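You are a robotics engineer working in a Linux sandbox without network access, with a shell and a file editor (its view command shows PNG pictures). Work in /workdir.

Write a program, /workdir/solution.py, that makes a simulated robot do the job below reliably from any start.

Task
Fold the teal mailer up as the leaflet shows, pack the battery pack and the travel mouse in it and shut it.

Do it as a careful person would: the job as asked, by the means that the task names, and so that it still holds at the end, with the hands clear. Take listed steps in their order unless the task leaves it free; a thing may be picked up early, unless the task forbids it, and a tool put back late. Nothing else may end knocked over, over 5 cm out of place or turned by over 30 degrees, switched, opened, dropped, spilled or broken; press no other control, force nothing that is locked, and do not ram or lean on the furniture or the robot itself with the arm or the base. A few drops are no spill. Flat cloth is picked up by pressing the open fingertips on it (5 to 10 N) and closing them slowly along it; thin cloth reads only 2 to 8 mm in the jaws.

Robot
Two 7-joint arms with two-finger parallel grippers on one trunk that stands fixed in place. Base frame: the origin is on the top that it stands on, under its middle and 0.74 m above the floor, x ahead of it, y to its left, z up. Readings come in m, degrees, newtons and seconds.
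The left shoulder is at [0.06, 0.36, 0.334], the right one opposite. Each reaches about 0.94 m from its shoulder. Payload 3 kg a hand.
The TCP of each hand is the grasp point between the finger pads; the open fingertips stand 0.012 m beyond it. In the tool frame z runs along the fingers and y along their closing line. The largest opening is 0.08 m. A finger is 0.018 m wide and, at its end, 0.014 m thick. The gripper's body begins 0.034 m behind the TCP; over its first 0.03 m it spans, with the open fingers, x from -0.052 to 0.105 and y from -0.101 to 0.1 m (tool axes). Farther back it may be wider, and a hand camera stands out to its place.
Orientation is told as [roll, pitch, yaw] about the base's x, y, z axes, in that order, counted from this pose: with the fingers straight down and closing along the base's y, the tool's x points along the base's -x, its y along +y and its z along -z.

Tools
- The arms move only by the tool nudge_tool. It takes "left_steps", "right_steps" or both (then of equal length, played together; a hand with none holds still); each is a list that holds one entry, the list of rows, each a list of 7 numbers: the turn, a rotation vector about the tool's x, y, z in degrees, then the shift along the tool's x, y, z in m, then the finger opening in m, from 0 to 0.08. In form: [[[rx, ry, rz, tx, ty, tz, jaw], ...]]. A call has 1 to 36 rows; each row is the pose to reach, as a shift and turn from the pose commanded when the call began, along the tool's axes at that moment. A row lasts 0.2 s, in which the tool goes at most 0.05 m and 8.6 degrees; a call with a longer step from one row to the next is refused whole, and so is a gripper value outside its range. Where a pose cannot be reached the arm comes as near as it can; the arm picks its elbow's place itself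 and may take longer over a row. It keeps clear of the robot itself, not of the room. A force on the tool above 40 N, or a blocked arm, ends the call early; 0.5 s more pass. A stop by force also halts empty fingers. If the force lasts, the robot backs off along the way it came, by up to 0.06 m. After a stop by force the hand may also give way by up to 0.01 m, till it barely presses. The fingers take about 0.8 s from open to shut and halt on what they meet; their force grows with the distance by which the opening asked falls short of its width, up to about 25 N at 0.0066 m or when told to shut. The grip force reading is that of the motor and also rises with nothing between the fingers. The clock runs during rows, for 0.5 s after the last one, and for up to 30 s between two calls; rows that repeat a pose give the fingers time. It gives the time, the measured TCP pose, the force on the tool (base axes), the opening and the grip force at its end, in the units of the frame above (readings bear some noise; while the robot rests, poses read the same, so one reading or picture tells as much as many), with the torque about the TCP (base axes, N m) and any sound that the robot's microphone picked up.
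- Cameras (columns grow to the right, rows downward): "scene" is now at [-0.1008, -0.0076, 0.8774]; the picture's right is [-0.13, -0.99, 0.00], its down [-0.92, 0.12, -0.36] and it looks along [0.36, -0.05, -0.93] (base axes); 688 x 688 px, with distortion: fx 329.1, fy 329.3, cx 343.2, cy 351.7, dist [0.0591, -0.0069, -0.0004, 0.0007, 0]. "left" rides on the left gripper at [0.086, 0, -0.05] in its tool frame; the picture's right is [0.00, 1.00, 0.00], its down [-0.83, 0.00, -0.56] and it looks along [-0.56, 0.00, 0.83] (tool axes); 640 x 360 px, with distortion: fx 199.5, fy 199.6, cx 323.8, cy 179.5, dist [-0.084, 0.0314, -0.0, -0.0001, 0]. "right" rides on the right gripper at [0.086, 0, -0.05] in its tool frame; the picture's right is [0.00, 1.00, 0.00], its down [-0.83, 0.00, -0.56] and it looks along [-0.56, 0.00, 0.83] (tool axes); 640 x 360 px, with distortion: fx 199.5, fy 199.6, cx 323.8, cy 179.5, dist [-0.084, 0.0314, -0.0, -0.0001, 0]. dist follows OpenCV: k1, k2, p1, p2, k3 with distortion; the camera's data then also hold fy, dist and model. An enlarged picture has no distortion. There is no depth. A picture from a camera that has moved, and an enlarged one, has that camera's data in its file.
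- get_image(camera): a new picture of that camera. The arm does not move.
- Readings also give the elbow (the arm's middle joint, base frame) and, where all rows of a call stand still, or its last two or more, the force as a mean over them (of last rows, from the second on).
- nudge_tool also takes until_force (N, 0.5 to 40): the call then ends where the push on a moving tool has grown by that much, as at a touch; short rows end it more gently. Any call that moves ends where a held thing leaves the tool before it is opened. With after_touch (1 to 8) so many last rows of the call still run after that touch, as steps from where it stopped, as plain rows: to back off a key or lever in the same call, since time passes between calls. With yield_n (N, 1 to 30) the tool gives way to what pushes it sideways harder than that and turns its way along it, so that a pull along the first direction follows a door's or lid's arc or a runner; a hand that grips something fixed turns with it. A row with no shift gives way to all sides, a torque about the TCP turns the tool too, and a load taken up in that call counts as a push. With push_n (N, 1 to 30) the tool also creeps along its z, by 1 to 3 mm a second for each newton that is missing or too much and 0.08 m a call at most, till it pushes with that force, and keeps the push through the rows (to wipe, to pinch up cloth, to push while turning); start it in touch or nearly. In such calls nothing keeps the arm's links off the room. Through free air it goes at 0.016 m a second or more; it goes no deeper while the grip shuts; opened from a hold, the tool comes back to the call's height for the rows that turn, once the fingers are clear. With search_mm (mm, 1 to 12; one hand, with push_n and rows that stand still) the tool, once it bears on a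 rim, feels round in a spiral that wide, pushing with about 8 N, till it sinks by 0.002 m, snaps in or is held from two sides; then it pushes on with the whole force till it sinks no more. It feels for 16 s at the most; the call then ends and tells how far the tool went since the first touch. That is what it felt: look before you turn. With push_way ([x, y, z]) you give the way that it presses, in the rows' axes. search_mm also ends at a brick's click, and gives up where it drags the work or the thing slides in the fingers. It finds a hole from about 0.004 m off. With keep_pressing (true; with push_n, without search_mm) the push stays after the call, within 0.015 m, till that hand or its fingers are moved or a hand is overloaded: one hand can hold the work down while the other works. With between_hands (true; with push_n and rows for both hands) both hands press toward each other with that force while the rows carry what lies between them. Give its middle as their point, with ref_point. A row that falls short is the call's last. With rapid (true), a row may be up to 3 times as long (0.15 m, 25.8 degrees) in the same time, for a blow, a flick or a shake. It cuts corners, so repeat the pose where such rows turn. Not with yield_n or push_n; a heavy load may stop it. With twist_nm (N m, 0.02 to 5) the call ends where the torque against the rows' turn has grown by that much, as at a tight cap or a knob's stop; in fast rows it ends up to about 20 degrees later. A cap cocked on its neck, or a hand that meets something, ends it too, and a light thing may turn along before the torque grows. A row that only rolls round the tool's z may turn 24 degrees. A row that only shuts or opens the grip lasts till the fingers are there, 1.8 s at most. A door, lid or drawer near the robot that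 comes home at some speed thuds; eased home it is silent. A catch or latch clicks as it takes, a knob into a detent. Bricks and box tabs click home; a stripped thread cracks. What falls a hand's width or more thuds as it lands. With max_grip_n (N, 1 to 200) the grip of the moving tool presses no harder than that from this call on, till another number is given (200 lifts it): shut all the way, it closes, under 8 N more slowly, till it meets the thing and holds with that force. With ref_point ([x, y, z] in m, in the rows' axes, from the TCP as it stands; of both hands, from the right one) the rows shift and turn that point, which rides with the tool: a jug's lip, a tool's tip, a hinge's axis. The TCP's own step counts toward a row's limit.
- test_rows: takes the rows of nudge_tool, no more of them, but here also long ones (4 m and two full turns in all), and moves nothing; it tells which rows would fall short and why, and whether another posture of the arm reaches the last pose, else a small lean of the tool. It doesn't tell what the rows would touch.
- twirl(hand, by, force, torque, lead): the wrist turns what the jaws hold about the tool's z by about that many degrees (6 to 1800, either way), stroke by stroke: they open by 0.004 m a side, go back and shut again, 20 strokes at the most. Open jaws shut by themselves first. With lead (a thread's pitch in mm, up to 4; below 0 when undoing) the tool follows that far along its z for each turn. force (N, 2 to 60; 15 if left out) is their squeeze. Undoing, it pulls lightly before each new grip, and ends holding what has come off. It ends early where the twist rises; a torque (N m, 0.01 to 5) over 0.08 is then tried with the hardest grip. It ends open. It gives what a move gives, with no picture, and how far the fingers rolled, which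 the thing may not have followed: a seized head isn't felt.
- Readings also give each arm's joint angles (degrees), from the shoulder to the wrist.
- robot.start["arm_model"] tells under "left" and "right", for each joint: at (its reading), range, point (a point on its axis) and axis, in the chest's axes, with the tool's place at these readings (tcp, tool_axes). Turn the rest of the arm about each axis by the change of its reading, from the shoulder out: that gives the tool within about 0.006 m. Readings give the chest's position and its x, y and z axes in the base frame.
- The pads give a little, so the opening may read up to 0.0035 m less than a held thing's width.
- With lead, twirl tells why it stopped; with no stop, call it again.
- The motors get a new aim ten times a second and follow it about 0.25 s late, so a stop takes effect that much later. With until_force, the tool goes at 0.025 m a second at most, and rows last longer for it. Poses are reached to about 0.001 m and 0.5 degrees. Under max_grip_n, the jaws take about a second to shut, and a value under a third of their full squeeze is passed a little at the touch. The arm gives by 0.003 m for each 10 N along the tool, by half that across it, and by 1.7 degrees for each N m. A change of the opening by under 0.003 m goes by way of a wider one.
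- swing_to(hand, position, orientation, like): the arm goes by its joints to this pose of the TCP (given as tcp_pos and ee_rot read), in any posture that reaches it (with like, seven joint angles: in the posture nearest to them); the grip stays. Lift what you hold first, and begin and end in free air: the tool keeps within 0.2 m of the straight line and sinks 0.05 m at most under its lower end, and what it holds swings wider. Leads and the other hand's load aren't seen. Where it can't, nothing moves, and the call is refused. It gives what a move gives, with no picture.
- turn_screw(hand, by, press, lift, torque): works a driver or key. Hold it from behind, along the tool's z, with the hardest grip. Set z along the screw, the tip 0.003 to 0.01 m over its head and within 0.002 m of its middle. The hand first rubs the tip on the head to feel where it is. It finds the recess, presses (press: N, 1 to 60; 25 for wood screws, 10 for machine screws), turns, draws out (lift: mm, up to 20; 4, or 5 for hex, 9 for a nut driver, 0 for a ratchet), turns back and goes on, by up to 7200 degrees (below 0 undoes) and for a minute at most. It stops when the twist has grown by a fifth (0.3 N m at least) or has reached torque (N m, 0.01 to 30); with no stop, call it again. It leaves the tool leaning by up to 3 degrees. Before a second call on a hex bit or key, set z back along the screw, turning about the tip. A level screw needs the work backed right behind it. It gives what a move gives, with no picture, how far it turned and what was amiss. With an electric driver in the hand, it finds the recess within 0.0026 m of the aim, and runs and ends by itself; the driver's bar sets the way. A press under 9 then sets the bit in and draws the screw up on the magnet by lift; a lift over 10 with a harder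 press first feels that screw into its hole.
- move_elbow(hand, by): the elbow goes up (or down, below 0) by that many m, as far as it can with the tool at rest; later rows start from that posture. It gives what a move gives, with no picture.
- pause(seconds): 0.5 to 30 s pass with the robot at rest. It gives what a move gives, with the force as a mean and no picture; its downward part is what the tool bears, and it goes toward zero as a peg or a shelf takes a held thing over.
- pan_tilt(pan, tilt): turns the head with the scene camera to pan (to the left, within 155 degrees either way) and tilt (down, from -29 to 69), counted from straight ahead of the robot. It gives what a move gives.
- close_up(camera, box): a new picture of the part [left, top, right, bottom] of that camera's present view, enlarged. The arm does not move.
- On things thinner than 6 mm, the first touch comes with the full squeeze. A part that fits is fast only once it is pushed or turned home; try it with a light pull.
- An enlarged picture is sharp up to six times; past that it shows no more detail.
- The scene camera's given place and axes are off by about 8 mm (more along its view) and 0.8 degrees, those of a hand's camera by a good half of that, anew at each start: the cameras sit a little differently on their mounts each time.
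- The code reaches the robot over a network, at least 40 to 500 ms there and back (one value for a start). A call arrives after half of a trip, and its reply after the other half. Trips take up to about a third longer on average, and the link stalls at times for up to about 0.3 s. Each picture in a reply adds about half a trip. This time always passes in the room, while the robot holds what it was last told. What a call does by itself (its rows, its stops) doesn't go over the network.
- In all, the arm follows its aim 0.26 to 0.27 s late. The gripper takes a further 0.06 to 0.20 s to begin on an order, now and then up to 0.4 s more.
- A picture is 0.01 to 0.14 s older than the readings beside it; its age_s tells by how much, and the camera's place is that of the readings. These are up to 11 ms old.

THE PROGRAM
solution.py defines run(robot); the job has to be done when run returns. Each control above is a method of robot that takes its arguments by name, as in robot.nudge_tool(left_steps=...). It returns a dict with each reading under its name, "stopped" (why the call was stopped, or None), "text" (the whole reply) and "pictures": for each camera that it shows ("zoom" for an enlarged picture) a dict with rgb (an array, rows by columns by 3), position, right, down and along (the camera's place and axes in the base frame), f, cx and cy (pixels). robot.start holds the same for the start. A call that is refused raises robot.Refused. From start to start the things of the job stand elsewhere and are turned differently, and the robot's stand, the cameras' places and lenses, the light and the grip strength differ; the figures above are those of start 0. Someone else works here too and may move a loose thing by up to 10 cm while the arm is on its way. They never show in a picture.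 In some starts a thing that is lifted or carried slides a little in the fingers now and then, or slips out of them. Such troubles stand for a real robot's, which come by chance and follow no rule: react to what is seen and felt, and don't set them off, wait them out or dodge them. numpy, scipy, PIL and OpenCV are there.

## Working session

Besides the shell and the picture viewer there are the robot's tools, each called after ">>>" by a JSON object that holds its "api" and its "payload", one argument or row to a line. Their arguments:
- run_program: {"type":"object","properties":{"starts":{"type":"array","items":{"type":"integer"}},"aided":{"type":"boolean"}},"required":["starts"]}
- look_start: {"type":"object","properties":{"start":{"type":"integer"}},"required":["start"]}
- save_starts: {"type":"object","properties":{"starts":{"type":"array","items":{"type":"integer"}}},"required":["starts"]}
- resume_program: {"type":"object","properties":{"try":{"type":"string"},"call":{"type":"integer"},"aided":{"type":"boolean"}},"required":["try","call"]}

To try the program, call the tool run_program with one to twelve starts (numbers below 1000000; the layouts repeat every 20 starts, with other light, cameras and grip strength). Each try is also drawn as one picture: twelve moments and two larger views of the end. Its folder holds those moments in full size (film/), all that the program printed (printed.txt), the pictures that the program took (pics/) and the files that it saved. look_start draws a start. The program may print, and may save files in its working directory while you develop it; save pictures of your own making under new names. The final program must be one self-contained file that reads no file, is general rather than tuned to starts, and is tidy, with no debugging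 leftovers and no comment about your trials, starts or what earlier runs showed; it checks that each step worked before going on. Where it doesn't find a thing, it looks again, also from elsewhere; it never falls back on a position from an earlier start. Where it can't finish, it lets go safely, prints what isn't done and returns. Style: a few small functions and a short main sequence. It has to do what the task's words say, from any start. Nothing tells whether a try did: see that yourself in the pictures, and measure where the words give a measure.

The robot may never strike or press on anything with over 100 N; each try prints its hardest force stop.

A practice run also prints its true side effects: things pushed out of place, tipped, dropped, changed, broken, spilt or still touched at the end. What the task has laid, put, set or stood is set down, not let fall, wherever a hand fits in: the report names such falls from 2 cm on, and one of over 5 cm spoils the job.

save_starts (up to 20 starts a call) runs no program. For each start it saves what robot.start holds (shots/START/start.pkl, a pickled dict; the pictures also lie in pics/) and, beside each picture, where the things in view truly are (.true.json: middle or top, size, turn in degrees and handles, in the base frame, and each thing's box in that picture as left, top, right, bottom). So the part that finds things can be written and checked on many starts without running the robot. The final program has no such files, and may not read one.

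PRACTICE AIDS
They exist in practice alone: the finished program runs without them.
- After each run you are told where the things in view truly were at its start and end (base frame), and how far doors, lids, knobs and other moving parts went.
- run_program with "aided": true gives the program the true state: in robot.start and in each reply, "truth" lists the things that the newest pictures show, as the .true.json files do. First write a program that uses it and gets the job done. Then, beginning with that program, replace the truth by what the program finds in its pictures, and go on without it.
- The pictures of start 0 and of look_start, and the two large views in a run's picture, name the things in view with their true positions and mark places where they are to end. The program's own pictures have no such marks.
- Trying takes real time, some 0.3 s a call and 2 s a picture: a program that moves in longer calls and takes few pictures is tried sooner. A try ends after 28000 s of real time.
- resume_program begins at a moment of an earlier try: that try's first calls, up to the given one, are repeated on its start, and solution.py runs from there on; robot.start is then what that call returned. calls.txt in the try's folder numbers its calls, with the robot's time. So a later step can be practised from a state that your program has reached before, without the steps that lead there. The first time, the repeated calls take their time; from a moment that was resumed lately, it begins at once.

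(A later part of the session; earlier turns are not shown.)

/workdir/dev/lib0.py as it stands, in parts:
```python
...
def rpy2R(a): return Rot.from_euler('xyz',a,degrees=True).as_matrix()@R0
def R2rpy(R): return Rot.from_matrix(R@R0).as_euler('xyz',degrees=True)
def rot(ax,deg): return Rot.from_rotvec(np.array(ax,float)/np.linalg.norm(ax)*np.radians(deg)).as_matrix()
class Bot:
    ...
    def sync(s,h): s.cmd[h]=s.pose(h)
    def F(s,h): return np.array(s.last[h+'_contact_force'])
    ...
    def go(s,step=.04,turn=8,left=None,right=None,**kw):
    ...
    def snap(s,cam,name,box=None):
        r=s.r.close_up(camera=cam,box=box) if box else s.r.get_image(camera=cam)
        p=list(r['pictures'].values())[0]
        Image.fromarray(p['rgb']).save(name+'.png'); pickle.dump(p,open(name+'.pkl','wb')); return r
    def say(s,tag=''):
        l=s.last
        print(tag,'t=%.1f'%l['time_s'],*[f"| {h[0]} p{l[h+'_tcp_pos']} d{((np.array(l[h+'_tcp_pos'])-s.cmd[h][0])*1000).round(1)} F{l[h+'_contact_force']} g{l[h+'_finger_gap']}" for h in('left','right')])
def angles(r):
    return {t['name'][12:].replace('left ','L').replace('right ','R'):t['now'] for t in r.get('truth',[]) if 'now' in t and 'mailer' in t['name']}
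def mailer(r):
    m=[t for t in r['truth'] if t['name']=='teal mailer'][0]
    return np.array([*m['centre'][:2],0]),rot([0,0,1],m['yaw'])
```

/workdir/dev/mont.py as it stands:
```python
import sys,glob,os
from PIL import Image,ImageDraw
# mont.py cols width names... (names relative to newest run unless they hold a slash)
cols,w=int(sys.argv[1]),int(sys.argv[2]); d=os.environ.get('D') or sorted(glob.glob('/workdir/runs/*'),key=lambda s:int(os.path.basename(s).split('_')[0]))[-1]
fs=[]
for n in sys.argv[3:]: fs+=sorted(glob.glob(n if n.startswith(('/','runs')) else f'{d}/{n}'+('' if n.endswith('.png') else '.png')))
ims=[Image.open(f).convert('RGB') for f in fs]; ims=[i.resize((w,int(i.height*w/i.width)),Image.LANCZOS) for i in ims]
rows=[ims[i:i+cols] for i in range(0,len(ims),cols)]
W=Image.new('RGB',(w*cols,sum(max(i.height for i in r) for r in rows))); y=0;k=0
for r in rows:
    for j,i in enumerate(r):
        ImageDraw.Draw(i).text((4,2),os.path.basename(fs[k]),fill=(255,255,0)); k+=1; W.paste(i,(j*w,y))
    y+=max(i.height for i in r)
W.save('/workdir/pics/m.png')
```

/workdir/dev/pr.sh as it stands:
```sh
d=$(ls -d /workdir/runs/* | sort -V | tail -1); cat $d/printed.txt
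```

View /workdir/pics/m.png

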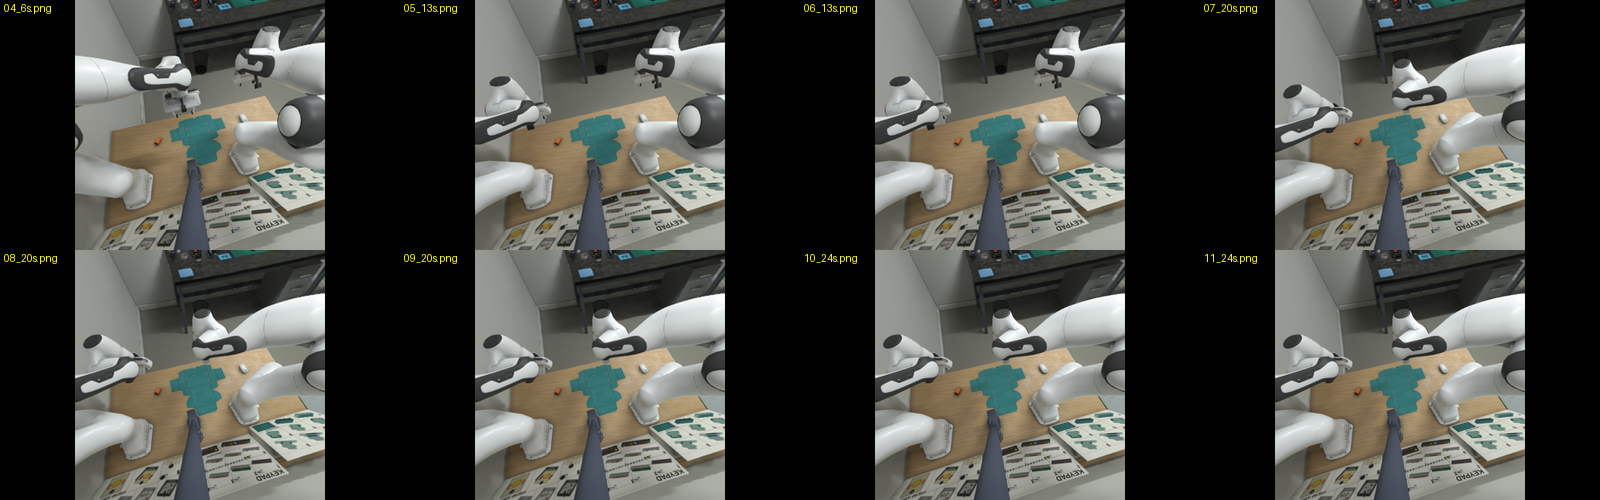

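View /workdir/pics/h.png

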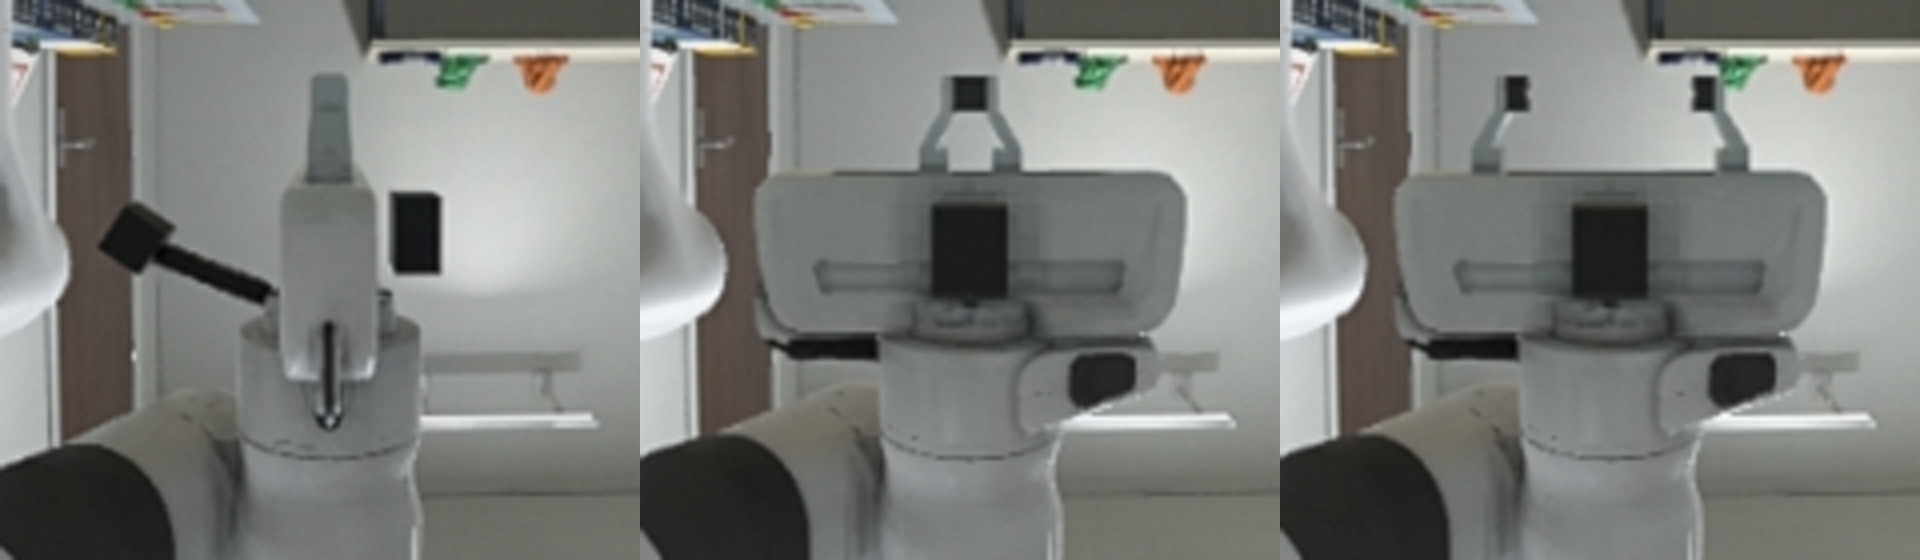

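```bash
cd /workdir; cat > dev/e1.py <<'E'
def run(robot):
    b=Bot(robot); o,M=mailer(robot.start)
    W=lambda x,y,z:o+M@[x,y,z]
    RL=M@rot([0,1,0],10)@rpy2R([0,0,-180]); RR=M@rpy2R([0,0,0])
    print(R2rpy(RL),R2rpy(RR))
    b.go(left=[([.4,.1,.2],rpy2R([0,0,-45]),0.),(W(.03,0,.03),RL)],right=[(W(-.235,0,.1),RR,0.),(W(-.235,0,.025),RR)]); b.say('over')
    r=b.go(left=[(W(.03,0,.0),RL)],until_force=10,step=.003); b.say('hold'); print(r['text'])
    r=b.go(right=[(W(-.235,0,.0),RR)],until_force=2,step=.002); b.say('table')
    z=b.cmd['right'][0][2]
    b.go(right=[(W(-.235,0,z+.0008),RR)]*3); b.say('up')
    p=b.cmd['left'][0]
    b.go(left=[(p-[0,0,.003],RL)]*4); b.say('press')
    b.go(right=[(W(-.215,0,z+.0008),RR)],step=.001,until_force=3); b.say('edge')
    x=(M.T@(b.cmd['right'][0]-o))[0]; print(x)
    L=-x-.009-.0907
    for a in [3,6,10,15,20,30,45,60]:
        c,s=np.cos(np.radians(a)),np.sin(np.radians(a))
        b.go(right=[(W(-.0907-.009-(L-.001)*c,0,z+.0008+L*s),RR)],step=.003); b.say(a)
        print(angles(b.snap('right',f'r{a:02d}')))
    b.go(right=[(W(-.26,0,.15),RR)]); print(angles(b.snap('right','r99')))
    print(angles(b.snap('scene','s')))
E
cat dev/lib0.py dev/e1.py > solution.py
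```

```text
(no output)
```

>>> {"api": "run_program", "payload": {
  "starts": [5],
  "aided": true
}}

```text
start 5: the program ran to its end; ended at 35 s after 25 calls; force stops 0; side effects: mailer is still touched; picture: runs/007_start5/film.png
truly, at the start (base frame, m): teal mailer middle [0.372, -0.025, 0.002], turned 92.0 degrees; battery pack middle [0.228, 0.159, 0.008], turned 80.0 degrees; teal mailer inside top [0.368, -0.026, 0.003], turned 92.0 degrees; travel mouse middle [0.305, -0.38, 0.013], turned 96.0 degrees; teal mailer left inner wall middle [0.38, -0.211, 0.002], turned to 0.0 degrees (shut 90.0, open 0.0); teal mailer left wall top middle [0.378, -0.179, 0.002], turned to 0.0 degrees (shut 90.0, open 0.0); teal mailer left front ear middle [0.459, -0.133, 0.002], turned to -0.0 degrees (shut 90.0, open 0.0); teal mailer left outer wall middle [0.377, -0.146, 0.002], turned to -0.0 degrees (shut 90.0, open 0.0); teal mailer right front ear middle [0.449, 0.089, 0.002], turned to -0.0 degrees (shut 90.0, open 0.0); teal mailer left back ear middle [0.294, -0.14, 0.002], turned to 0.0 degrees (shut 90.0, open 0.0); teal mailer right inner wall middle [0.364, 0.16, 0.002], turned to 0.0 degrees (shut 90.0, open 0.0); teal mailer front wall middle [0.455, -0.022, 0.002], turned to -0.0 degrees (shut 90.0, open 0.0); teal mailer right wall top middle [0.365, 0.128, 0.002], turned to 0.0 degrees (shut 90.0, open 0.0); teal mailer right outer wall middle [0.366, 0.095, 0.002], turned to -0.0 degrees (shut 90.0, open 0.0); teal mailer left lid wing middle [0.21, -0.134, 0.002], turned to 0.0 degrees (shut 90.0, open 0.0); teal mailer back wall middle [0.288, -0.029, 0.002], turned to -0.0 degrees (shut 90.0, open 0.0)
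truly, at the end (base frame, m): teal mailer middle [0.372, -0.025, 0.002], turned 92.0 degrees; battery pack middle [0.228, 0.159, 0.008], turned 80.0 degrees; teal mailer inside top [0.368, -0.025, 0.003], turned 92.0 degrees; travel mouse middle [0.305, -0.38, 0.013], turned 96.0 degrees; teal mailer front wall middle [0.455, -0.021, 0.002], turned to 0.0 degrees (shut 90.0, open 0.0); teal mailer back wall middle [0.288, -0.028, 0.002], turned to 0.0 degrees (shut 90.0, open 0.0); teal mailer right outer wall middle [0.366, 0.096, 0.002], turned to 0.0 degrees (shut 90.0, open 0.0); teal mailer right back ear middle [0.285, 0.083, 0.002], turned to 0.0 degrees (shut 90.0, open 0.0); teal mailer left outer wall middle [0.377, -0.145, 0.002], turned to 0.0 degrees (shut 90.0, open 0.0); teal mailer right inner wall middle [0.364, 0.161, 0.002], turned to -0.0 degrees (shut 90.0, open 0.0); teal mailer left front ear middle [0.458, -0.132, 0.002], turned to -0.0 degrees (shut 90.0, open 0.0); teal mailer left back ear middle [0.294, -0.139, 0.002], turned to 0.0 degrees (shut 90.0, open 0.0); teal mailer left inner wall middle [0.38, -0.21, 0.002], turned to -0.0 degrees (shut 90.0, open 0.0); teal mailer lid middle [0.206, -0.032, 0.002], turned to -0.0 degrees (shut 90.0, open 0.0); teal mailer right lid wing middle [0.201, 0.069, 0.002], turned to 0.0 degrees (shut 90.0, open 0.0); teal mailer left wall top middle [0.378, -0.178, 0.002], turned to 0.0 degrees (shut 90.0, open 0.0)
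truly, parts that move: teal mailer left inner wall turns from 90 (shut) to 0 (open) degrees: 0 at the start, 0 to 0 on the way, -0 at the end; teal mailer left wall top turns from 90 (shut) to 0 (open) degrees: 0 at the start, 0 to 0 on the way, 0 at the end; teal mailer left front ear turns from 90 (shut) to 0 (open) degrees: -0 at the start, -0 to -0 on the way, -0 at the end; teal mailer left outer wall turns from 90 (shut) to 0 (open) degrees: -0 at the start, -0 to -0 on the way, 0 at the end; teal mailer right front ear turns from 90 (shut) to 0 (open) degrees: -0 at the start, -0 to -0 on the way, 0 at the end; teal mailer left back ear turns from 90 (shut) to 0 (open) degrees: 0 at the start, 0 to 0 on the way, 0 at the end; teal mailer right inner wall turns from 90 (shut) to 0 (open) degrees: 0 at the start, 0 to 0 on the way, -0 at the end; teal mailer front wall turns from 90 (shut) to 0 (open) degrees: -0 at the start, -0 to -0 on the way, 0 at the end
l': 0.0, 'Rfront ear': 0.0, 'Rback ear': 0.0, 'Rwall top': -0.0, 'Lback ear': 0.0, 'Lfront ear': -0.0, 'Rinner wall': -0.0}
15 t=21.2 | l p[0.3708, 0.0053, 0.0168] d[0.1 0.  3. ] F[-0.2, 0.4, 0.7] g0.0 | r p[0.3796, -0.2431, 0.0443] d[ 0.  -0.7 -0.6] F[0.1, -0.2, 0.1] g0.0002
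{'Linner wall': -0.0, 'Lwall top': 0.0, 'front wall': 0.0, 'back wall': -0.0, 'Router wall': 0.0, 'Louter wall': 0.0, 'Rfront ear': 0.0, 'Rback ear': 0.0, 'Rwall top': -0.0, 'Lback ear': 0.0, 'Lfront ear': -0.0, 'Rinner wall': -0.0}
20 t=23.3 | l p[0.3708, 0.0053, 0.0168] d[0.1 0.  3. ] F[0.5, -0.5, 0.9] g0.0 | r p[0.3798, -0.2398, 0.0549] d[ 0.3 -0.6 -0.3] F[0.7, -0.3, 0.8] g0.0002
{'Linner wall': -0.0, 'Lwall top': 0.0, 'front wall': 0.0, 'back wall': -0.0, 'Router wall': 0.0, 'Louter wall': 0.0, 'Rfront ear': 0.0, 'Rback ear': 0.0, 'Rwall top': -0.0, 'Lback ear': 0.0, 'Lfront ear': -0.0, 'Rinner wall': -0.0}
30 t=26.1 | l p[0.3708, 0.0053, 0.0168] d[0.1 0.  3. ] F[0.7, 0.7, 0.2] g0.0 | r p[0.3799, -0.2305, 0.0742] d[ 0.7 -0.2 -0.4] F[0.8, 0.4, 0.1] g0.0002
{'Linner wall': -0.0, 'front wall': 0.0, 'Lwall top': 0.0, 'back wall': -0.0, 'Router wall': 0.0, 'Louter wall': 0.0, 'Rfront ear': 0.0, 'Rback ear': 0.0, 'Rwall top': -0.0, 'Lback ear': 0.0, 'Lfront ear': -0.0, 'Rinner wall': -0.0}
45 t=29.4 | l p[0.3708, 0.0053, 0.0168] d[0.1 0.  3. ] F[-0.3, 0.1, 1.4] g0.0 | r p[0.3783, -0.2111, 0.1] d[-0.2 -0.2 -0.1] F[-0.3, 0.6, 0.2] g0.0002
{'front wall': 0.0, 'back wall': 0.0, 'Router wall': 0.0, 'Linner wall': -0.0, 'Lwall top': 0.0, 'Rfront ear': 0.0, 'Rback ear': 0.0, 'Louter wall': 0.0, 'Rwall top': -0.0, 'Lback ear': 0.0, 'Lfront ear': -0.0, 'Rinner wall': -0.0}
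60 t=32.8 | l p[0.3708, 0.0053, 0.0168] d[0.1 0.  3. ] F[0.3, 0.1, -0.1] g0.0 | r p[0.3777, -0.1858, 0.1198] d[ 0.1 -0.2  0.2] F[0.3, 0.1, -0.4] g0.0002
{'front wall': 0.0, 'back wall': 0.0, 'Router wall': 0.0, 'Rfront ear': 0.0, 'Rback ear': 0.0, 'Lwall top': 0.0, 'Linner wall': -0.0, 'Rwall top': -0.0, 'Louter wall': 0.0, 'Lback ear': 0.0, 'Lfront ear': -0.0, 'Rinner wall': -0.0}
{'front wall': 0.0, 'back wall': 0.0, 'Router wall': 0.0, 'Rfront ear': 0.0, 'Rback ear': 0.0, 'Rwall top': -0.0, 'Louter wall': -0.0, 'Rinner wall': -0.0, 'Lfront ear': -0.0, 'Lback ear': 0.0, 'Linner wall': -0.0, 'lid': -0.0}
{'front wall': 0.0, 'back wall': 0.0, 'Router wall': 0.0, 'Rback ear': 0.0, 'Louter wall': 0.0, 'Rinner wall': -0.0, 'Lfront ear': -0.0, 'Lback ear': 0.0, 'Linner wall': -0.0, 'lid': -0.0, 'Rlid wing': 0.0, 'Lwall top': 0.0}
```

```bash
cd /workdir; sh dev/pr.sh; python3 dev/mont.py 3 500 'r*'
```

```text
[ -0. -10. -88.] [ 0.  0. 92.]
over t=3.7 | l p[0.3695, 0.0053, 0.0305] d[-1.5  0.3  0.5] F[0.2, 0.1, 0.1] g0.0 | r p[0.38, -0.2589, 0.0247] d[-0.2  1.  -0.3] F[-0.1, -0.9, 0.3] g0.0002
STOP stopped in row 6 (left hand): the force on the tool changed by as much as was asked; the commanded pose now lies on the row's line, as far along as the tool got
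hold t=5.6 | l p[0.3707, 0.0053, 0.0168] d[0. 0. 0.] F[-0.2, 0.5, 0.8] g0.0 | r p[0.38, -0.259, 0.0248] d[-0.2  0.9 -0.2] F[-0.1, -0.1, 0.0] g0.0002
time_s: 5.6
left_tcp_pos: [0.3707, 0.0053, 0.0168]
left_ee_rot: [0.1, -9.8, -87.9]
left_contact_force: [-0.2, 0.5, 0.8]
left_ft_torque: [-0.01, 0.01, 0.02]
left_finger_gap: 0.0
left_grip_force: 16.9
left_joint angles: [28.9, 28.5, 15.2, 144.0, -8.9, 1.4, -37.2]
left_elbow: [0.2427, 0.2314, 0.5722]
right_tcp_pos: [0.38, -0.259, 0.0248]
right_ee_rot: [0.1, 0.0, 91.7]
right_contact_force: [-0.1, -0.1, 0.0]
right_ft_torque: [-0.05, -0.03, -0.02]
right_finger_gap: 0.0002
right_grip_force: 15.9
right_joint angles: [18.2, 15.7, -0.1, 164.2, 2.4, 0.2, -75.9]
right_elbow: [0.2166, -0.3088, 0.6167]
left joints allow a turn about the tool's z of: [220.0, -210.0]
chest position: [0.0001, 0.0, 0.334]
chest axes: [[1.0, 0.0, 0.0], [0.0, 1.0, 0.0], [0.0, 0.0, 1.0]]
head pan, tilt: [-17.4, 64.1]
stopped in row 6 (left hand): the force on the tool changed by as much as was asked; the commanded pose now lies on the row's line, as far along as the tool got
STOP stopped in row 9 (right hand): the force on the tool changed by as much as was asked; the commanded pose now lies on the row's line, as far along as the tool got
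table t=8.1 | l p[0.3708, 0.0053, 0.0168] d[0.1 0.  0. ] F[-0.7, 1.0, 0.8] g0.0 | r p[0.3801, -0.2594, 0.0123] d[0. 0. 0.] F[0.4, 0.5, -0.3] g0.0002
up t=9.4 | l p[0.3708, 0.0052, 0.0168] d[ 0.1 -0.1  0. ] F[-0.4, 0.2, 0.2] g0.0 | r p[0.38, -0.2593, 0.0134] d[-0.2  0.6  0.3] F[-0.1, 0.5, -0.4] g0.0002
press t=10.9 | l p[0.3708, 0.0052, 0.0166] d[ 0.1 -0.1  2.8] F[-1.5, 2.5, 8.1] g0.0 | r p[0.38, -0.2593, 0.0135] d[-0.2  0.6  0.4] F[-0.8, -0.2, 1.2] g0.0002
STOP stopped in row 14 (right hand): the force on the tool changed by as much as was asked; the commanded pose now lies on the row's line, as far along as the tool got
edge t=14.5 | l p[0.3707, 0.0052, 0.0168] d[ 0.  -0.1  3. ] F[0.0, -0.4, 0.7] g0.0 | r p[0.3796, -0.2476, 0.0135] d[0. 0. 0.] F[0.4, -0.5, 0.1] g0.0002
-0.2227296342693897
3 t=15.8 | l p[0.3708, 0.0053, 0.0168] d[0.1 0.  3. ] F[-0.3, 0.6, 0.2] g0.0 | r p[0.3798, -0.2468, 0.0196] d[ 0.1 -0.4  0.1] F[0.1, 0.0, -0.8] g0.0002
{'Linner wall': -0.0, 'Lwall top': 0.0, 'front wall': 0.0, 'back wall': -0.0, 'Router wall': 0.0, 'Louter wall': 0.0, 'Rfront ear': 0.0, 'Rback ear': 0.0, 'Rwall top': -0.0, 'Lback ear': 0.0, 'Lfront ear': 0.0, 'Rinner wall': -0.0}
6 t=17.6 | l p[0.3708, 0.0053, 0.0168] d[0.1 0.  3. ] F[-0.1, 0.5, 0.4] g0.0 | r p[0.3798, -0.2457, 0.0254] d[ 0.1  0.2 -0.6] F[-0.1, 0.8, -0.5] g0.0002
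{'Linner wall': -0.0, 'Lwall top': 0.0, 'front wall': 0.0, 'back wall': -0.0, 'Router wall': 0.0, 'Louter wall': 0.0, 'Rfront ear': 0.0, 'Rback ear': 0.0, 'Rwall top': -0.0, 'Lback ear': 0.0, 'Lfront ear': -0.0, 'Rinner wall': -0.0}
10 t=19.3 | l p[0.3708, 0.0053, 0.0168] d[0.1 0.  3. ] F[-0.3, -0.4, 1.1] g0.0 | r p[0.3803, -0.2448, 0.0338] d[ 0.6 -0.1 -0.7] F[0.5, 0.1, 0.0] g0.0002
{'Linner wall': -0.0, 'Lwall top': 0.0, 'front wall': 0.0, 'back wall': -0.0, 'Router wall': 0.0, 'Louter wall': 0.0, 'Rfront ear': 0.0, 'Rback ear': 0.0, 'Rwall top': -0.0, 'Lback ear': 0.0, 'Lfront ear': -0.0, 'Rinner wall': -0.0}
15 t=21.2 | l p[0.3708, 0.0053, 0.0168] d[0.1 0.  3. ] F[-0.2, 0.4, 0.7] g0.0 | r p[0.3796, -0.2431, 0.0443] d[ 0.  -0.7 -0.6] F[0.1, -0.2, 0.1] g0.0002
{'Linner wall': -0.0, 'Lwall top': 0.0, 'front wall': 0.0, 'back wall': -0.0, 'Router wall': 0.0, 'Louter wall': 0.0, 'Rfront ear': 0.0, 'Rback ear': 0.0, 'Rwall top': -0.0, 'Lback ear': 0.0, 'Lfront ear': -0.0, 'Rinner wall': -0.0}
20 t=23.3 | l p[0.3708, 0.0053, 0.0168] d[0.1 0.  3. ] F[0.5, -0.5, 0.9] g0.0 | r p[0.3798, -0.2398, 0.0549] d[ 0.3 -0.6 -0.3] F[0.7, -0.3, 0.8] g0.0002
{'Linner wall': -0.0, 'Lwall top': 0.0, 'front wall': 0.0, 'back wall': -0.0, 'Router wall': 0.0, 'Louter wall': 0.0, 'Rfront ear': 0.0, 'Rback ear': 0.0, 'Rwall top': -0.0, 'Lback ear': 0.0, 'Lfront ear': -0.0, 'Rinner wall': -0.0}
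30 t=26.1 | l p[0.3708, 0.0053, 0.0168] d[0.1 0.  3. ] F[0.7, 0.7, 0.2] g0.0 | r p[0.3799, -0.2305, 0.0742] d[ 0.7 -0.2 -0.4] F[0.8, 0.4, 0.1] g0.0002
{'Linner wall': -0.0, 'front wall': 0.0, 'Lwall top': 0.0, 'back wall': -0.0, 'Router wall': 0.0, 'Louter wall': 0.0, 'Rfront ear': 0.0, 'Rback ear': 0.0, 'Rwall top': -0.0, 'Lback ear': 0.0, 'Lfront ear': -0.0, 'Rinner wall': -0.0}
45 t=29.4 | l p[0.3708, 0.0053, 0.0168] d[0.1 0.  3. ] F[-0.3, 0.1, 1.4] g0.0 | r p[0.3783, -0.2111, 0.1] d[-0.2 -0.2 -0.1] F[-0.3, 0.6, 0.2] g0.0002
{'front wall': 0.0, 'back wall': 0.0, 'Router wall': 0.0, 'Linner wall': -0.0, 'Lwall top': 0.0, 'Rfront ear': 0.0, 'Rback ear': 0.0, 'Louter wall': 0.0, 'Rwall top': -0.0, 'Lback ear': 0.0, 'Lfront ear': -0.0, 'Rinner wall': -0.0}
60 t=32.8 | l p[0.3708, 0.0053, 0.0168] d[0.1 0.  3. ] F[0.3, 0.1, -0.1] g0.0 | r p[0.3777, -0.1858, 0.1198] d[ 0.1 -0.2  0.2] F[0.3, 0.1, -0.4] g0.0002
{'front wall': 0.0, 'back wall': 0.0, 'Router wall': 0.0, 'Rfront ear': 0.0, 'Rback ear': 0.0, 'Lwall top': 0.0, 'Linner wall': -0.0, 'Rwall top': -0.0, 'Louter wall': 0.0, 'Lback ear': 0.0, 'Lfront ear': -0.0, 'Rinner wall': -0.0}
{'front wall': 0.0, 'back wall': 0.0, 'Router wall': 0.0, 'Rfront ear': 0.0, 'Rback ear': 0.0, 'Rwall top': -0.0, 'Louter wall': -0.0, 'Rinner wall': -0.0, 'Lfront ear': -0.0, 'Lback ear': 0.0, 'Linner wall': -0.0, 'lid': -0.0}
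{'front wall': 0.0, 'back wall': 0.0, 'Router wall': 0.0, 'Rback ear': 0.0, 'Louter wall': 0.0, 'Rinner wall': -0.0, 'Lfront ear': -0.0, 'Lback ear': 0.0, 'Linner wall': -0.0, 'lid': -0.0, 'Rlid wing': 0.0, 'Lwall top': 0.0}
```

View /workdir/pics/m.png

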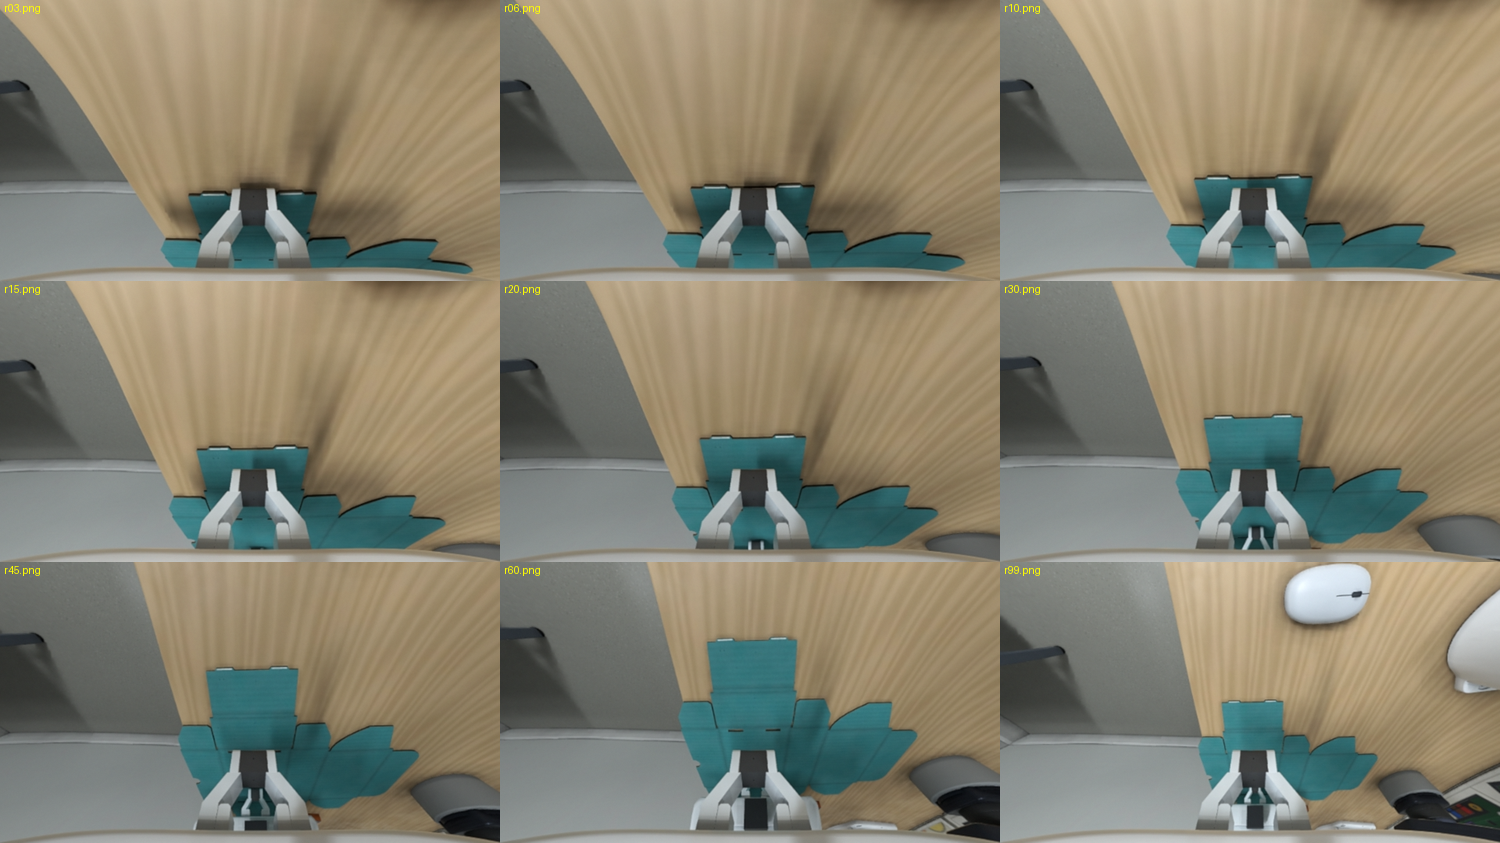

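```bash
cd /workdir; cat >> dev/lib0.py <<'E'
AB={'front wall':'F','back wall':'B','lid':'lid','tuck flap':'tuck'}
def ang(r):
    out=[]
    for k,v in sorted(angles(r).items()):
        if abs(v)>.6: out.append(f"{AB.get(k,k.replace(' wall','').replace('wall ','').replace('ont ear','E').replace('ack ear','E').replace('lid ',''))}={v:.0f}")
    m=[t for t in r.get('truth',[]) if t['name']=='teal mailer']
    return ' '.join(out)+(f"  @{m[0]['centre']} {m[0]['yaw']} tilt{m[0]['tilt']}" if m else '')
E
cat > dev/e1.py <<'E'
def run(robot):
    b=Bot(robot); o,M=mailer(robot.start)
    W=lambda x,y,z:o+M@[x,y,z]
    RL=M@rot([0,1,0],10)@rpy2R([0,0,-180]); RR=M@rpy2R([0,0,0])
    b.go(left=[([.4,.1,.2],rpy2R([0,0,-45]),0.),(W(.05,0,.03),RL)],right=[(W(-.235,0,.1),RR,0.),(W(-.235,0,.025),RR)])
    b.go(left=[(W(.05,0,.0125),RL)]*2,right=[(W(-.228,0,.0128),RR)]*2,step=.003); b.say('press')
    z=.0128
    b.go(right=[(W(-.223,0,z),RR)]*4,push_n=3,push_way=[-1,0,0]); b.say('edge')
    for a in [3,6,10,15,20,30,45]:
        b.sync('right'); p=b.cmd['right'][0].copy(); p[2]=z+.123*np.sin(np.radians(a))
        b.go(right=[(p,RR)],step=.001,push_n=3,push_way=[-1,0,0]); b.say(a)
        print(ang(b.snap('right',f'r{a:02d}')))
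    b.sync('right')
    b.go(right=[(W(-.26,0,.15),RR)]); print(ang(b.snap('right','r99')))
E
cat dev/lib0.py dev/e1.py > solution.py
```

```text
(no output)
```

>>> {"api": "run_program", "payload": {
  "starts": [5],
  "aided": true
}}

```text
start 5: the program ran to its end; ended at 35 s after 19 calls; force stops 0; side effects: mailer is still touched; picture: runs/008_start5/film.png
truly, at the start (base frame, m): teal mailer middle [0.372, -0.025, 0.002], turned 92.0 degrees; battery pack middle [0.228, 0.159, 0.008], turned 80.0 degrees; teal mailer inside top [0.368, -0.026, 0.003], turned 92.0 degrees; travel mouse middle [0.305, -0.38, 0.013], turned 96.0 degrees; teal mailer left inner wall middle [0.38, -0.211, 0.002], turned to 0.0 degrees (shut 90.0, open 0.0); teal mailer left wall top middle [0.378, -0.179, 0.002], turned to 0.0 degrees (shut 90.0, open 0.0); teal mailer left front ear middle [0.459, -0.133, 0.002], turned to -0.0 degrees (shut 90.0, open 0.0); teal mailer left outer wall middle [0.377, -0.146, 0.002], turned to -0.0 degrees (shut 90.0, open 0.0); teal mailer right front ear middle [0.449, 0.089, 0.002], turned to -0.0 degrees (shut 90.0, open 0.0); teal mailer left back ear middle [0.294, -0.14, 0.002], turned to 0.0 degrees (shut 90.0, open 0.0); teal mailer right inner wall middle [0.364, 0.16, 0.002], turned to 0.0 degrees (shut 90.0, open 0.0); teal mailer front wall middle [0.455, -0.022, 0.002], turned to -0.0 degrees (shut 90.0, open 0.0); teal mailer right wall top middle [0.365, 0.128, 0.002], turned to 0.0 degrees (shut 90.0, open 0.0); teal mailer right outer wall middle [0.366, 0.095, 0.002], turned to -0.0 degrees (shut 90.0, open 0.0); teal mailer left lid wing middle [0.21, -0.134, 0.002], turned to 0.0 degrees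 (shut 90.0, open 0.0); teal mailer back wall middle [0.288, -0.029, 0.002], turned to -0.0 degrees (shut 90.0, open 0.0)
truly, at the end (base frame, m): teal mailer middle [0.372, -0.025, 0.002], turned 92.0 degrees; battery pack middle [0.228, 0.159, 0.008], turned 80.0 degrees; teal mailer inside top [0.368, -0.025, 0.003], turned 92.0 degrees; travel mouse middle [0.305, -0.38, 0.013], turned 96.0 degrees; teal mailer right outer wall middle [0.367, 0.095, 0.002], turned to 0.0 degrees (shut 90.0, open 0.0); teal mailer front wall middle [0.455, -0.022, 0.002], turned to 0.1 degrees (shut 90.0, open 0.0); teal mailer back wall middle [0.288, -0.029, 0.002], turned to 0.0 degrees (shut 90.0, open 0.0); teal mailer right wall top middle [0.365, 0.128, 0.002], turned to -0.0 degrees (shut 90.0, open 0.0); teal mailer right back ear middle [0.285, 0.083, 0.002], turned to 0.0 degrees (shut 90.0, open 0.0); teal mailer right inner wall middle [0.364, 0.16, 0.002], turned to -0.0 degrees (shut 90.0, open 0.0); teal mailer left inner wall middle [0.379, -0.211, 0.003], turned to 0.8 degrees (shut 90.0, open 0.0); teal mailer left outer wall middle [0.377, -0.146, 0.002], turned to 0.4 degrees (shut 90.0, open 0.0); teal mailer lid middle [0.206, -0.032, 0.002], turned to -0.0 degrees (shut 90.0, open 0.0); teal mailer right lid wing middle [0.202, 0.069, 0.002], turned to 0.0 degrees (shut 90.0, open 0.0); teal mailer left front ear middle [0.458, -0.133, 0.002], turned to -0.0 degrees (shut 90.0, open 0.0); teal mailer left wall top middle [0.378, -0.178, 0.002], turned to 1.1 degrees (shut 90.0, open 0.0)
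truly, parts that move: teal mailer left inner wall turns from 90 (shut) to 0 (open) degrees: 0 at the start, 0 to 0.8 on the way, 0.8 at the end; teal mailer left wall top turns from 90 (shut) to 0 (open) degrees: 0 at the start, 0 to 1.1 on the way, 1.1 at the end; teal mailer left front ear turns from 90 (shut) to 0 (open) degrees: -0 at the start, -0 to -0 on the way, -0 at the end; teal mailer left outer wall turns from 90 (shut) to 0 (open) degrees: -0 at the start, -0 to 2.3 on the way, 0.4 at the end; teal mailer right front ear turns from 90 (shut) to 0 (open) degrees: -0 at the start, -0 to -0 on the way, 0 at the end; teal mailer left back ear turns from 90 (shut) to 0 (open) degrees: 0 at the start, 0 to 0 on the way, -0 at the end; teal mailer right inner wall turns from 90 (shut) to 0 (open) degrees: 0 at the start, 0 to 0 on the way, -0 at the end; teal mailer front wall turns from 90 (shut) to 0 (open) degrees: -0 at the start, -0 to 0.1 on the way, 0.1 at the end
press t=5.6 | l p[0.3705, 0.0252, 0.0166] d[0.2 0.2 4.1] F[-2.6, 2.1, 10.6] g0.0 | r p[0.3794, -0.2524, 0.0128] d[-0.6  0.5  0. ] F[0.4, -0.5, 0.2] g0.0002
edge t=7.1 | l p[0.3706, 0.0254, 0.0166] d[0.3 0.4 4.1] F[-2.8, 2.0, 10.2] g0.0 | r p[0.3796, -0.2474, 0.0128] d[-0.2  0.5  0. ] F[0.7, -0.5, 1.0] g0.0002
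3 t=9.2 | l p[0.3706, 0.0254, 0.0166] d[0.3 0.4 4.1] F[-2.2, 2.3, 10.6] g0.0 | r p[0.3798, -0.2471, 0.0194] d[0.2 0.3 0.2] F[0.4, -3.3, -0.3] g0.0002
Louter=2 Ltop=1  @[0.372, -0.025, 0.002] 92.0 tilt0
6 t=11.8 | l p[0.3706, 0.0254, 0.0166] d[0.3 0.4 4.1] F[-1.8, 3.2, 10.5] g0.0 | r p[0.3797, -0.2436, 0.0259] d[-0.1  3.5  0.2] F[0.5, 0.9, 0.0] g0.0002
Linner=1 Ltop=1  @[0.372, -0.025, 0.002] 92.0 tilt0
10 t=14.7 | l p[0.3706, 0.0254, 0.0166] d[0.3 0.4 4.1] F[-1.3, 1.6, 9.8] g0.0 | r p[0.3788, -0.2367, 0.0339] d[-0.9  6.9 -0.3] F[-0.1, 0.4, 0.1] g0.0002
Linner=1 Ltop=1  @[0.372, -0.025, 0.002] 92.0 tilt0
15 t=18.1 | l p[0.3707, 0.0253, 0.0166] d[0.4 0.3 4.1] F[-1.6, 2.3, 10.1] g0.0 | r p[0.3788, -0.2279, 0.0448] d[0.  8.8 0.2] F[0.1, -0.5, -0.1] g0.0002
Linner=1 Ltop=1  @[0.372, -0.025, 0.002] 92.0 tilt0
20 t=21.4 | l p[0.3707, 0.0253, 0.0166] d[0.4 0.3 4.1] F[-2.1, 1.8, 9.4] g0.0 | r p[0.379, -0.2193, 0.0547] d[ 0.2  8.6 -0.2] F[0.1, -0.6, 0.5] g0.0002
Linner=1 Ltop=1  @[0.372, -0.025, 0.002] 92.0 tilt0
30 t=26.6 | l p[0.3708, 0.0253, 0.0166] d[0.5 0.3 4.1] F[-1.9, 1.3, 9.9] g0.0 | r p[0.3786, -0.2043, 0.0742] d[-0.4 15.  -0.1] F[-0.2, 0.1, 0.0] g0.0002
Linner=1 Ltop=1  @[0.372, -0.025, 0.002] 92.0 tilt0
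45 t=33.0 | l p[0.3708, 0.0252, 0.0166] d[0.5 0.2 4.1] F[-2.4, 1.8, 9.4] g0.0 | r p[0.3776, -0.1852, 0.0996] d[-1.  19.1 -0.2] F[-0.1, -0.2, -0.4] g0.0002
Linner=1 Ltop=1  @[0.372, -0.025, 0.002] 92.0 tilt0
Linner=1  @[0.372, -0.025, 0.002] 92.0 tilt0
```

```bash
cd /workdir; cat > dev/e1.py <<'E'
def run(robot):
    b=Bot(robot); o,M=mailer(robot.start)
    W=lambda x,y,z:o+M@[x,y,z]
    RL=M@rot([0,1,0],10)@rpy2R([0,0,-180]); RR=M@rpy2R([0,0,0])
    b.go(left=[([.4,.1,.2],rpy2R([0,0,-45]),0.),(W(.05,0,.03),RL)],right=[(W(-.235,0,.1),RR,0.),(W(-.235,0,.025),RR)])
    b.go(left=[(W(.05,0,.010),RL)]*2,right=[(W(-.228,0,.0125),RR)]*2,step=.003); b.say('press')
    z=.0125
    b.go(right=[(W(-.223,0,z),RR)]*12,push_n=6,push_way=[-1,0,0]); b.say('edge')
    for h in [3,6,10,15,22,30,40]:
        b.sync('right'); p=b.cmd['right'][0].copy(); p[2]=z+h/1000
        b.go(right=[(p,RR)]*3,step=.001,push_n=6,push_way=[-1,0,0],keep_pressing=True)
        print(h,b.last['right_tcp_pos'],b.F('right'),ang(b.snap('right',f'r{h:02d}')))
    b.sync('right')
    b.go(right=[(W(-.26,0,.1),RR)]); print(ang(b.snap('right','r99')))
E
cat dev/lib0.py dev/e1.py > solution.py
```

```text
(no output)
```

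>>> {"api": "run_program", "payload": {
  "starts": [5],
  "aided": true
}}

```text
start 5: the program ran to its end; ended at 30 s after 19 calls; force stops 0; side effects: mailer is still touched; picture: runs/009_start5/film.png
truly, at the start (base frame, m): teal mailer middle [0.372, -0.025, 0.002], turned 92.0 degrees; battery pack middle [0.228, 0.159, 0.008], turned 80.0 degrees; teal mailer inside top [0.368, -0.026, 0.003], turned 92.0 degrees; travel mouse middle [0.305, -0.38, 0.013], turned 96.0 degrees; teal mailer left inner wall middle [0.38, -0.211, 0.002], turned to 0.0 degrees (shut 90.0, open 0.0); teal mailer left wall top middle [0.378, -0.179, 0.002], turned to 0.0 degrees (shut 90.0, open 0.0); teal mailer left front ear middle [0.459, -0.133, 0.002], turned to -0.0 degrees (shut 90.0, open 0.0); teal mailer left outer wall middle [0.377, -0.146, 0.002], turned to -0.0 degrees (shut 90.0, open 0.0); teal mailer right front ear middle [0.449, 0.089, 0.002], turned to -0.0 degrees (shut 90.0, open 0.0); teal mailer left back ear middle [0.294, -0.14, 0.002], turned to 0.0 degrees (shut 90.0, open 0.0); teal mailer right inner wall middle [0.364, 0.16, 0.002], turned to 0.0 degrees (shut 90.0, open 0.0); teal mailer front wall middle [0.455, -0.022, 0.002], turned to -0.0 degrees (shut 90.0, open 0.0); teal mailer right wall top middle [0.365, 0.128, 0.002], turned to 0.0 degrees (shut 90.0, open 0.0); teal mailer right outer wall middle [0.366, 0.095, 0.002], turned to -0.0 degrees (shut 90.0, open 0.0); teal mailer left lid wing middle [0.21, -0.134, 0.002], turned to 0.0 degrees (shut 90.0, open 0.0); teal mailer back wall middle [0.288, -0.029, 0.002], turned to -0.0 degrees (shut 90.0, open 0.0)
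truly, at the end (base frame, m): teal mailer middle [0.372, -0.025, 0.002], turned 92.0 degrees; battery pack middle [0.228, 0.159, 0.008], turned 80.0 degrees; teal mailer inside top [0.368, -0.026, 0.003], turned 92.0 degrees; travel mouse middle [0.305, -0.38, 0.013], turned 96.0 degrees; teal mailer right outer wall middle [0.367, 0.095, 0.002], turned to 0.0 degrees (shut 90.0, open 0.0); teal mailer front wall middle [0.455, -0.022, 0.002], turned to 0.1 degrees (shut 90.0, open 0.0); teal mailer back wall middle [0.289, -0.029, 0.002], turned to 0.0 degrees (shut 90.0, open 0.0); teal mailer right wall top middle [0.366, 0.128, 0.002], turned to -0.0 degrees (shut 90.0, open 0.0); teal mailer right back ear middle [0.285, 0.082, 0.002], turned to 0.0 degrees (shut 90.0, open 0.0); teal mailer left inner wall middle [0.38, -0.211, 0.002], turned to -0.2 degrees (shut 90.0, open 0.0); teal mailer right inner wall middle [0.364, 0.16, 0.002], turned to -0.0 degrees (shut 90.0, open 0.0); teal mailer left wall top middle [0.379, -0.179, 0.002], turned to -0.4 degrees (shut 90.0, open 0.0); teal mailer left outer wall middle [0.377, -0.146, 0.002], turned to 0.4 degrees (shut 90.0, open 0.0); teal mailer lid middle [0.207, -0.032, 0.002], turned to -0.0 degrees (shut 90.0, open 0.0); teal mailer right lid wing middle [0.202, 0.068, 0.002], turned to 0.0 degrees (shut 90.0, open 0.0); teal mailer left front ear middle [0.459, -0.133, 0.002], turned to -0.0 degrees (shut 90.0, open 0.0)
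truly, parts that move: teal mailer left inner wall turns from 90 (shut) to 0 (open) degrees: 0 at the start, -0.2 to 8.1 on the way, -0.2 at the end; teal mailer left wall top turns from 90 (shut) to 0 (open) degrees: 0 at the start, -0.4 to 8.4 on the way, -0.4 at the end; teal mailer left front ear turns from 90 (shut) to 0 (open) degrees: -0 at the start, -0 to -0 on the way, -0 at the end; teal mailer left outer wall turns from 90 (shut) to 0 (open) degrees: -0 at the start, -0 to 5.4 on the way, 0.4 at the end; teal mailer right front ear turns from 90 (shut) to 0 (open) degrees: -0 at the start, -0 to -0 on the way, 0 at the end; teal mailer left back ear turns from 90 (shut) to 0 (open) degrees: 0 at the start, 0 to 0 on the way, -0 at the end; teal mailer right inner wall turns from 90 (shut) to 0 (open) degrees: 0 at the start, 0 to 0 on the way, -0 at the end; teal mailer front wall turns from 90 (shut) to 0 (open) degrees: -0 at the start, -0 to 0.1 on the way, 0.1 at the end
press t=5.8 | l p[0.3706, 0.0251, 0.0164] d[0.3 0.1 6.4] F[-5.6, 4.4, 19.6] g0.0 | r p[0.3796, -0.2525, 0.0131] d[-0.4  0.4  0.6] F[0.4, -0.5, 0.2] g0.0002
edge t=8.9 | l p[0.3707, 0.0251, 0.0164] d[0.4 0.1 6.4] F[-5.7, 4.1, 19.0] g0.0 | r p[0.3795, -0.2477, 0.0127] d[-0.3  0.2  0.2] F[-0.8, -6.9, 0.5] g0.0002
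3 [0.3793, -0.2475, 0.0149] [-0.5 -6.1 -0.2] Louter=1  @[0.372, -0.025, 0.002] 93.0 tilt0
6 [0.3798, -0.2475, 0.0186] [-0.4 -6.7  0.2] Louter=2 Ltop=1  @[0.372, -0.025, 0.002] 93.0 tilt0
10 [0.3799, -0.2474, 0.023] [-0.5 -5.2  0.9] Linner=2 Louter=3 Ltop=2  @[0.372, -0.025, 0.002] 93.0 tilt0
15 [0.3795, -0.2465, 0.0276] [ 0.9 -4.7  0.1] Linner=3 Louter=3 Ltop=4  @[0.372, -0.025, 0.002] 92.0 tilt0
22 [0.3797, -0.2451, 0.0345] [ 0.5 -5.7  0.5] Linner=6 Louter=4 Ltop=6  @[0.372, -0.025, 0.002] 92.0 tilt0
30 [0.3797, -0.2429, 0.0427] [ 0.5 -4.5  0.9] Linner=8 Louter=5 Ltop=8  @[0.372, -0.025, 0.002] 92.0 tilt0
40 [0.3791, -0.232, 0.0524] [ 0.1  0.  -0.3]   @[0.372, -0.025, 0.002] 92.0 tilt0
  @[0.372, -0.025, 0.002] 92.0 tilt0
```

```bash
cd /workdir; cat > dev/e1.py <<'E'
def run(robot):
    b=Bot(robot); o,M=mailer(robot.start)
    W=lambda x,y,z:o+M@[x,y,z]
    RL=M@rpy2R([0,0,-180]); RR=M@rpy2R([0,0,-90])
    b.go(left=[([.4,.15,.2],rpy2R([0,0,-45]),0.),(W(.19,0,.03),RL)],right=[(W(-.04,-.14,.1),RR,0.),(W(-.04,-.14,.025),RR)])
    b.go(left=[(W(.19,0,.011),RL)]*2,right=[(W(-.04,-.128,.008),RR)]*2,step=.003)
    def at(a,r=.059,d=.005):
        c,s=np.cos(np.radians(a)),np.sin(np.radians(a))
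        if a<=90: return W(-.04,-.054-r*c-.0015*s-.009,.0015+r*s+.012-d)
        r=.054; return W(-.04,-.054-r*c-.0015*s-.009,.0015+r*s+.012-.0015*c)
    b.go(right=[(at(0),RR)]*2,step=.003)
    prev=0
    for a in [20,40,60,90,110,130]:
        b.go(right=[(at(x),RR) for x in np.arange(prev,a+.1,5)]+[(at(a),RR)]*6,step=.01)
        s=f"{a} F{b.F('right')} "+ang(b.snap('scene',f'a{a:03d}'))
        prev=max(0,a-70)
        b.go(right=[(at(x),RR) for x in np.arange(a,prev-.1,-5)]+[(at(prev),RR)]*2,step=.01)
        print(s,'| back',prev,ang(b.snap('right',f'r{a:03d}')))
    b.go(right=[(W(-.04,-.16,.1),RR)])
    for i in range(3): print(ang(b.snap('scene','s'))); robot.pause(seconds=20)
E
cat dev/lib0.py dev/e1.py > solution.py
```

```text
(no output)
```

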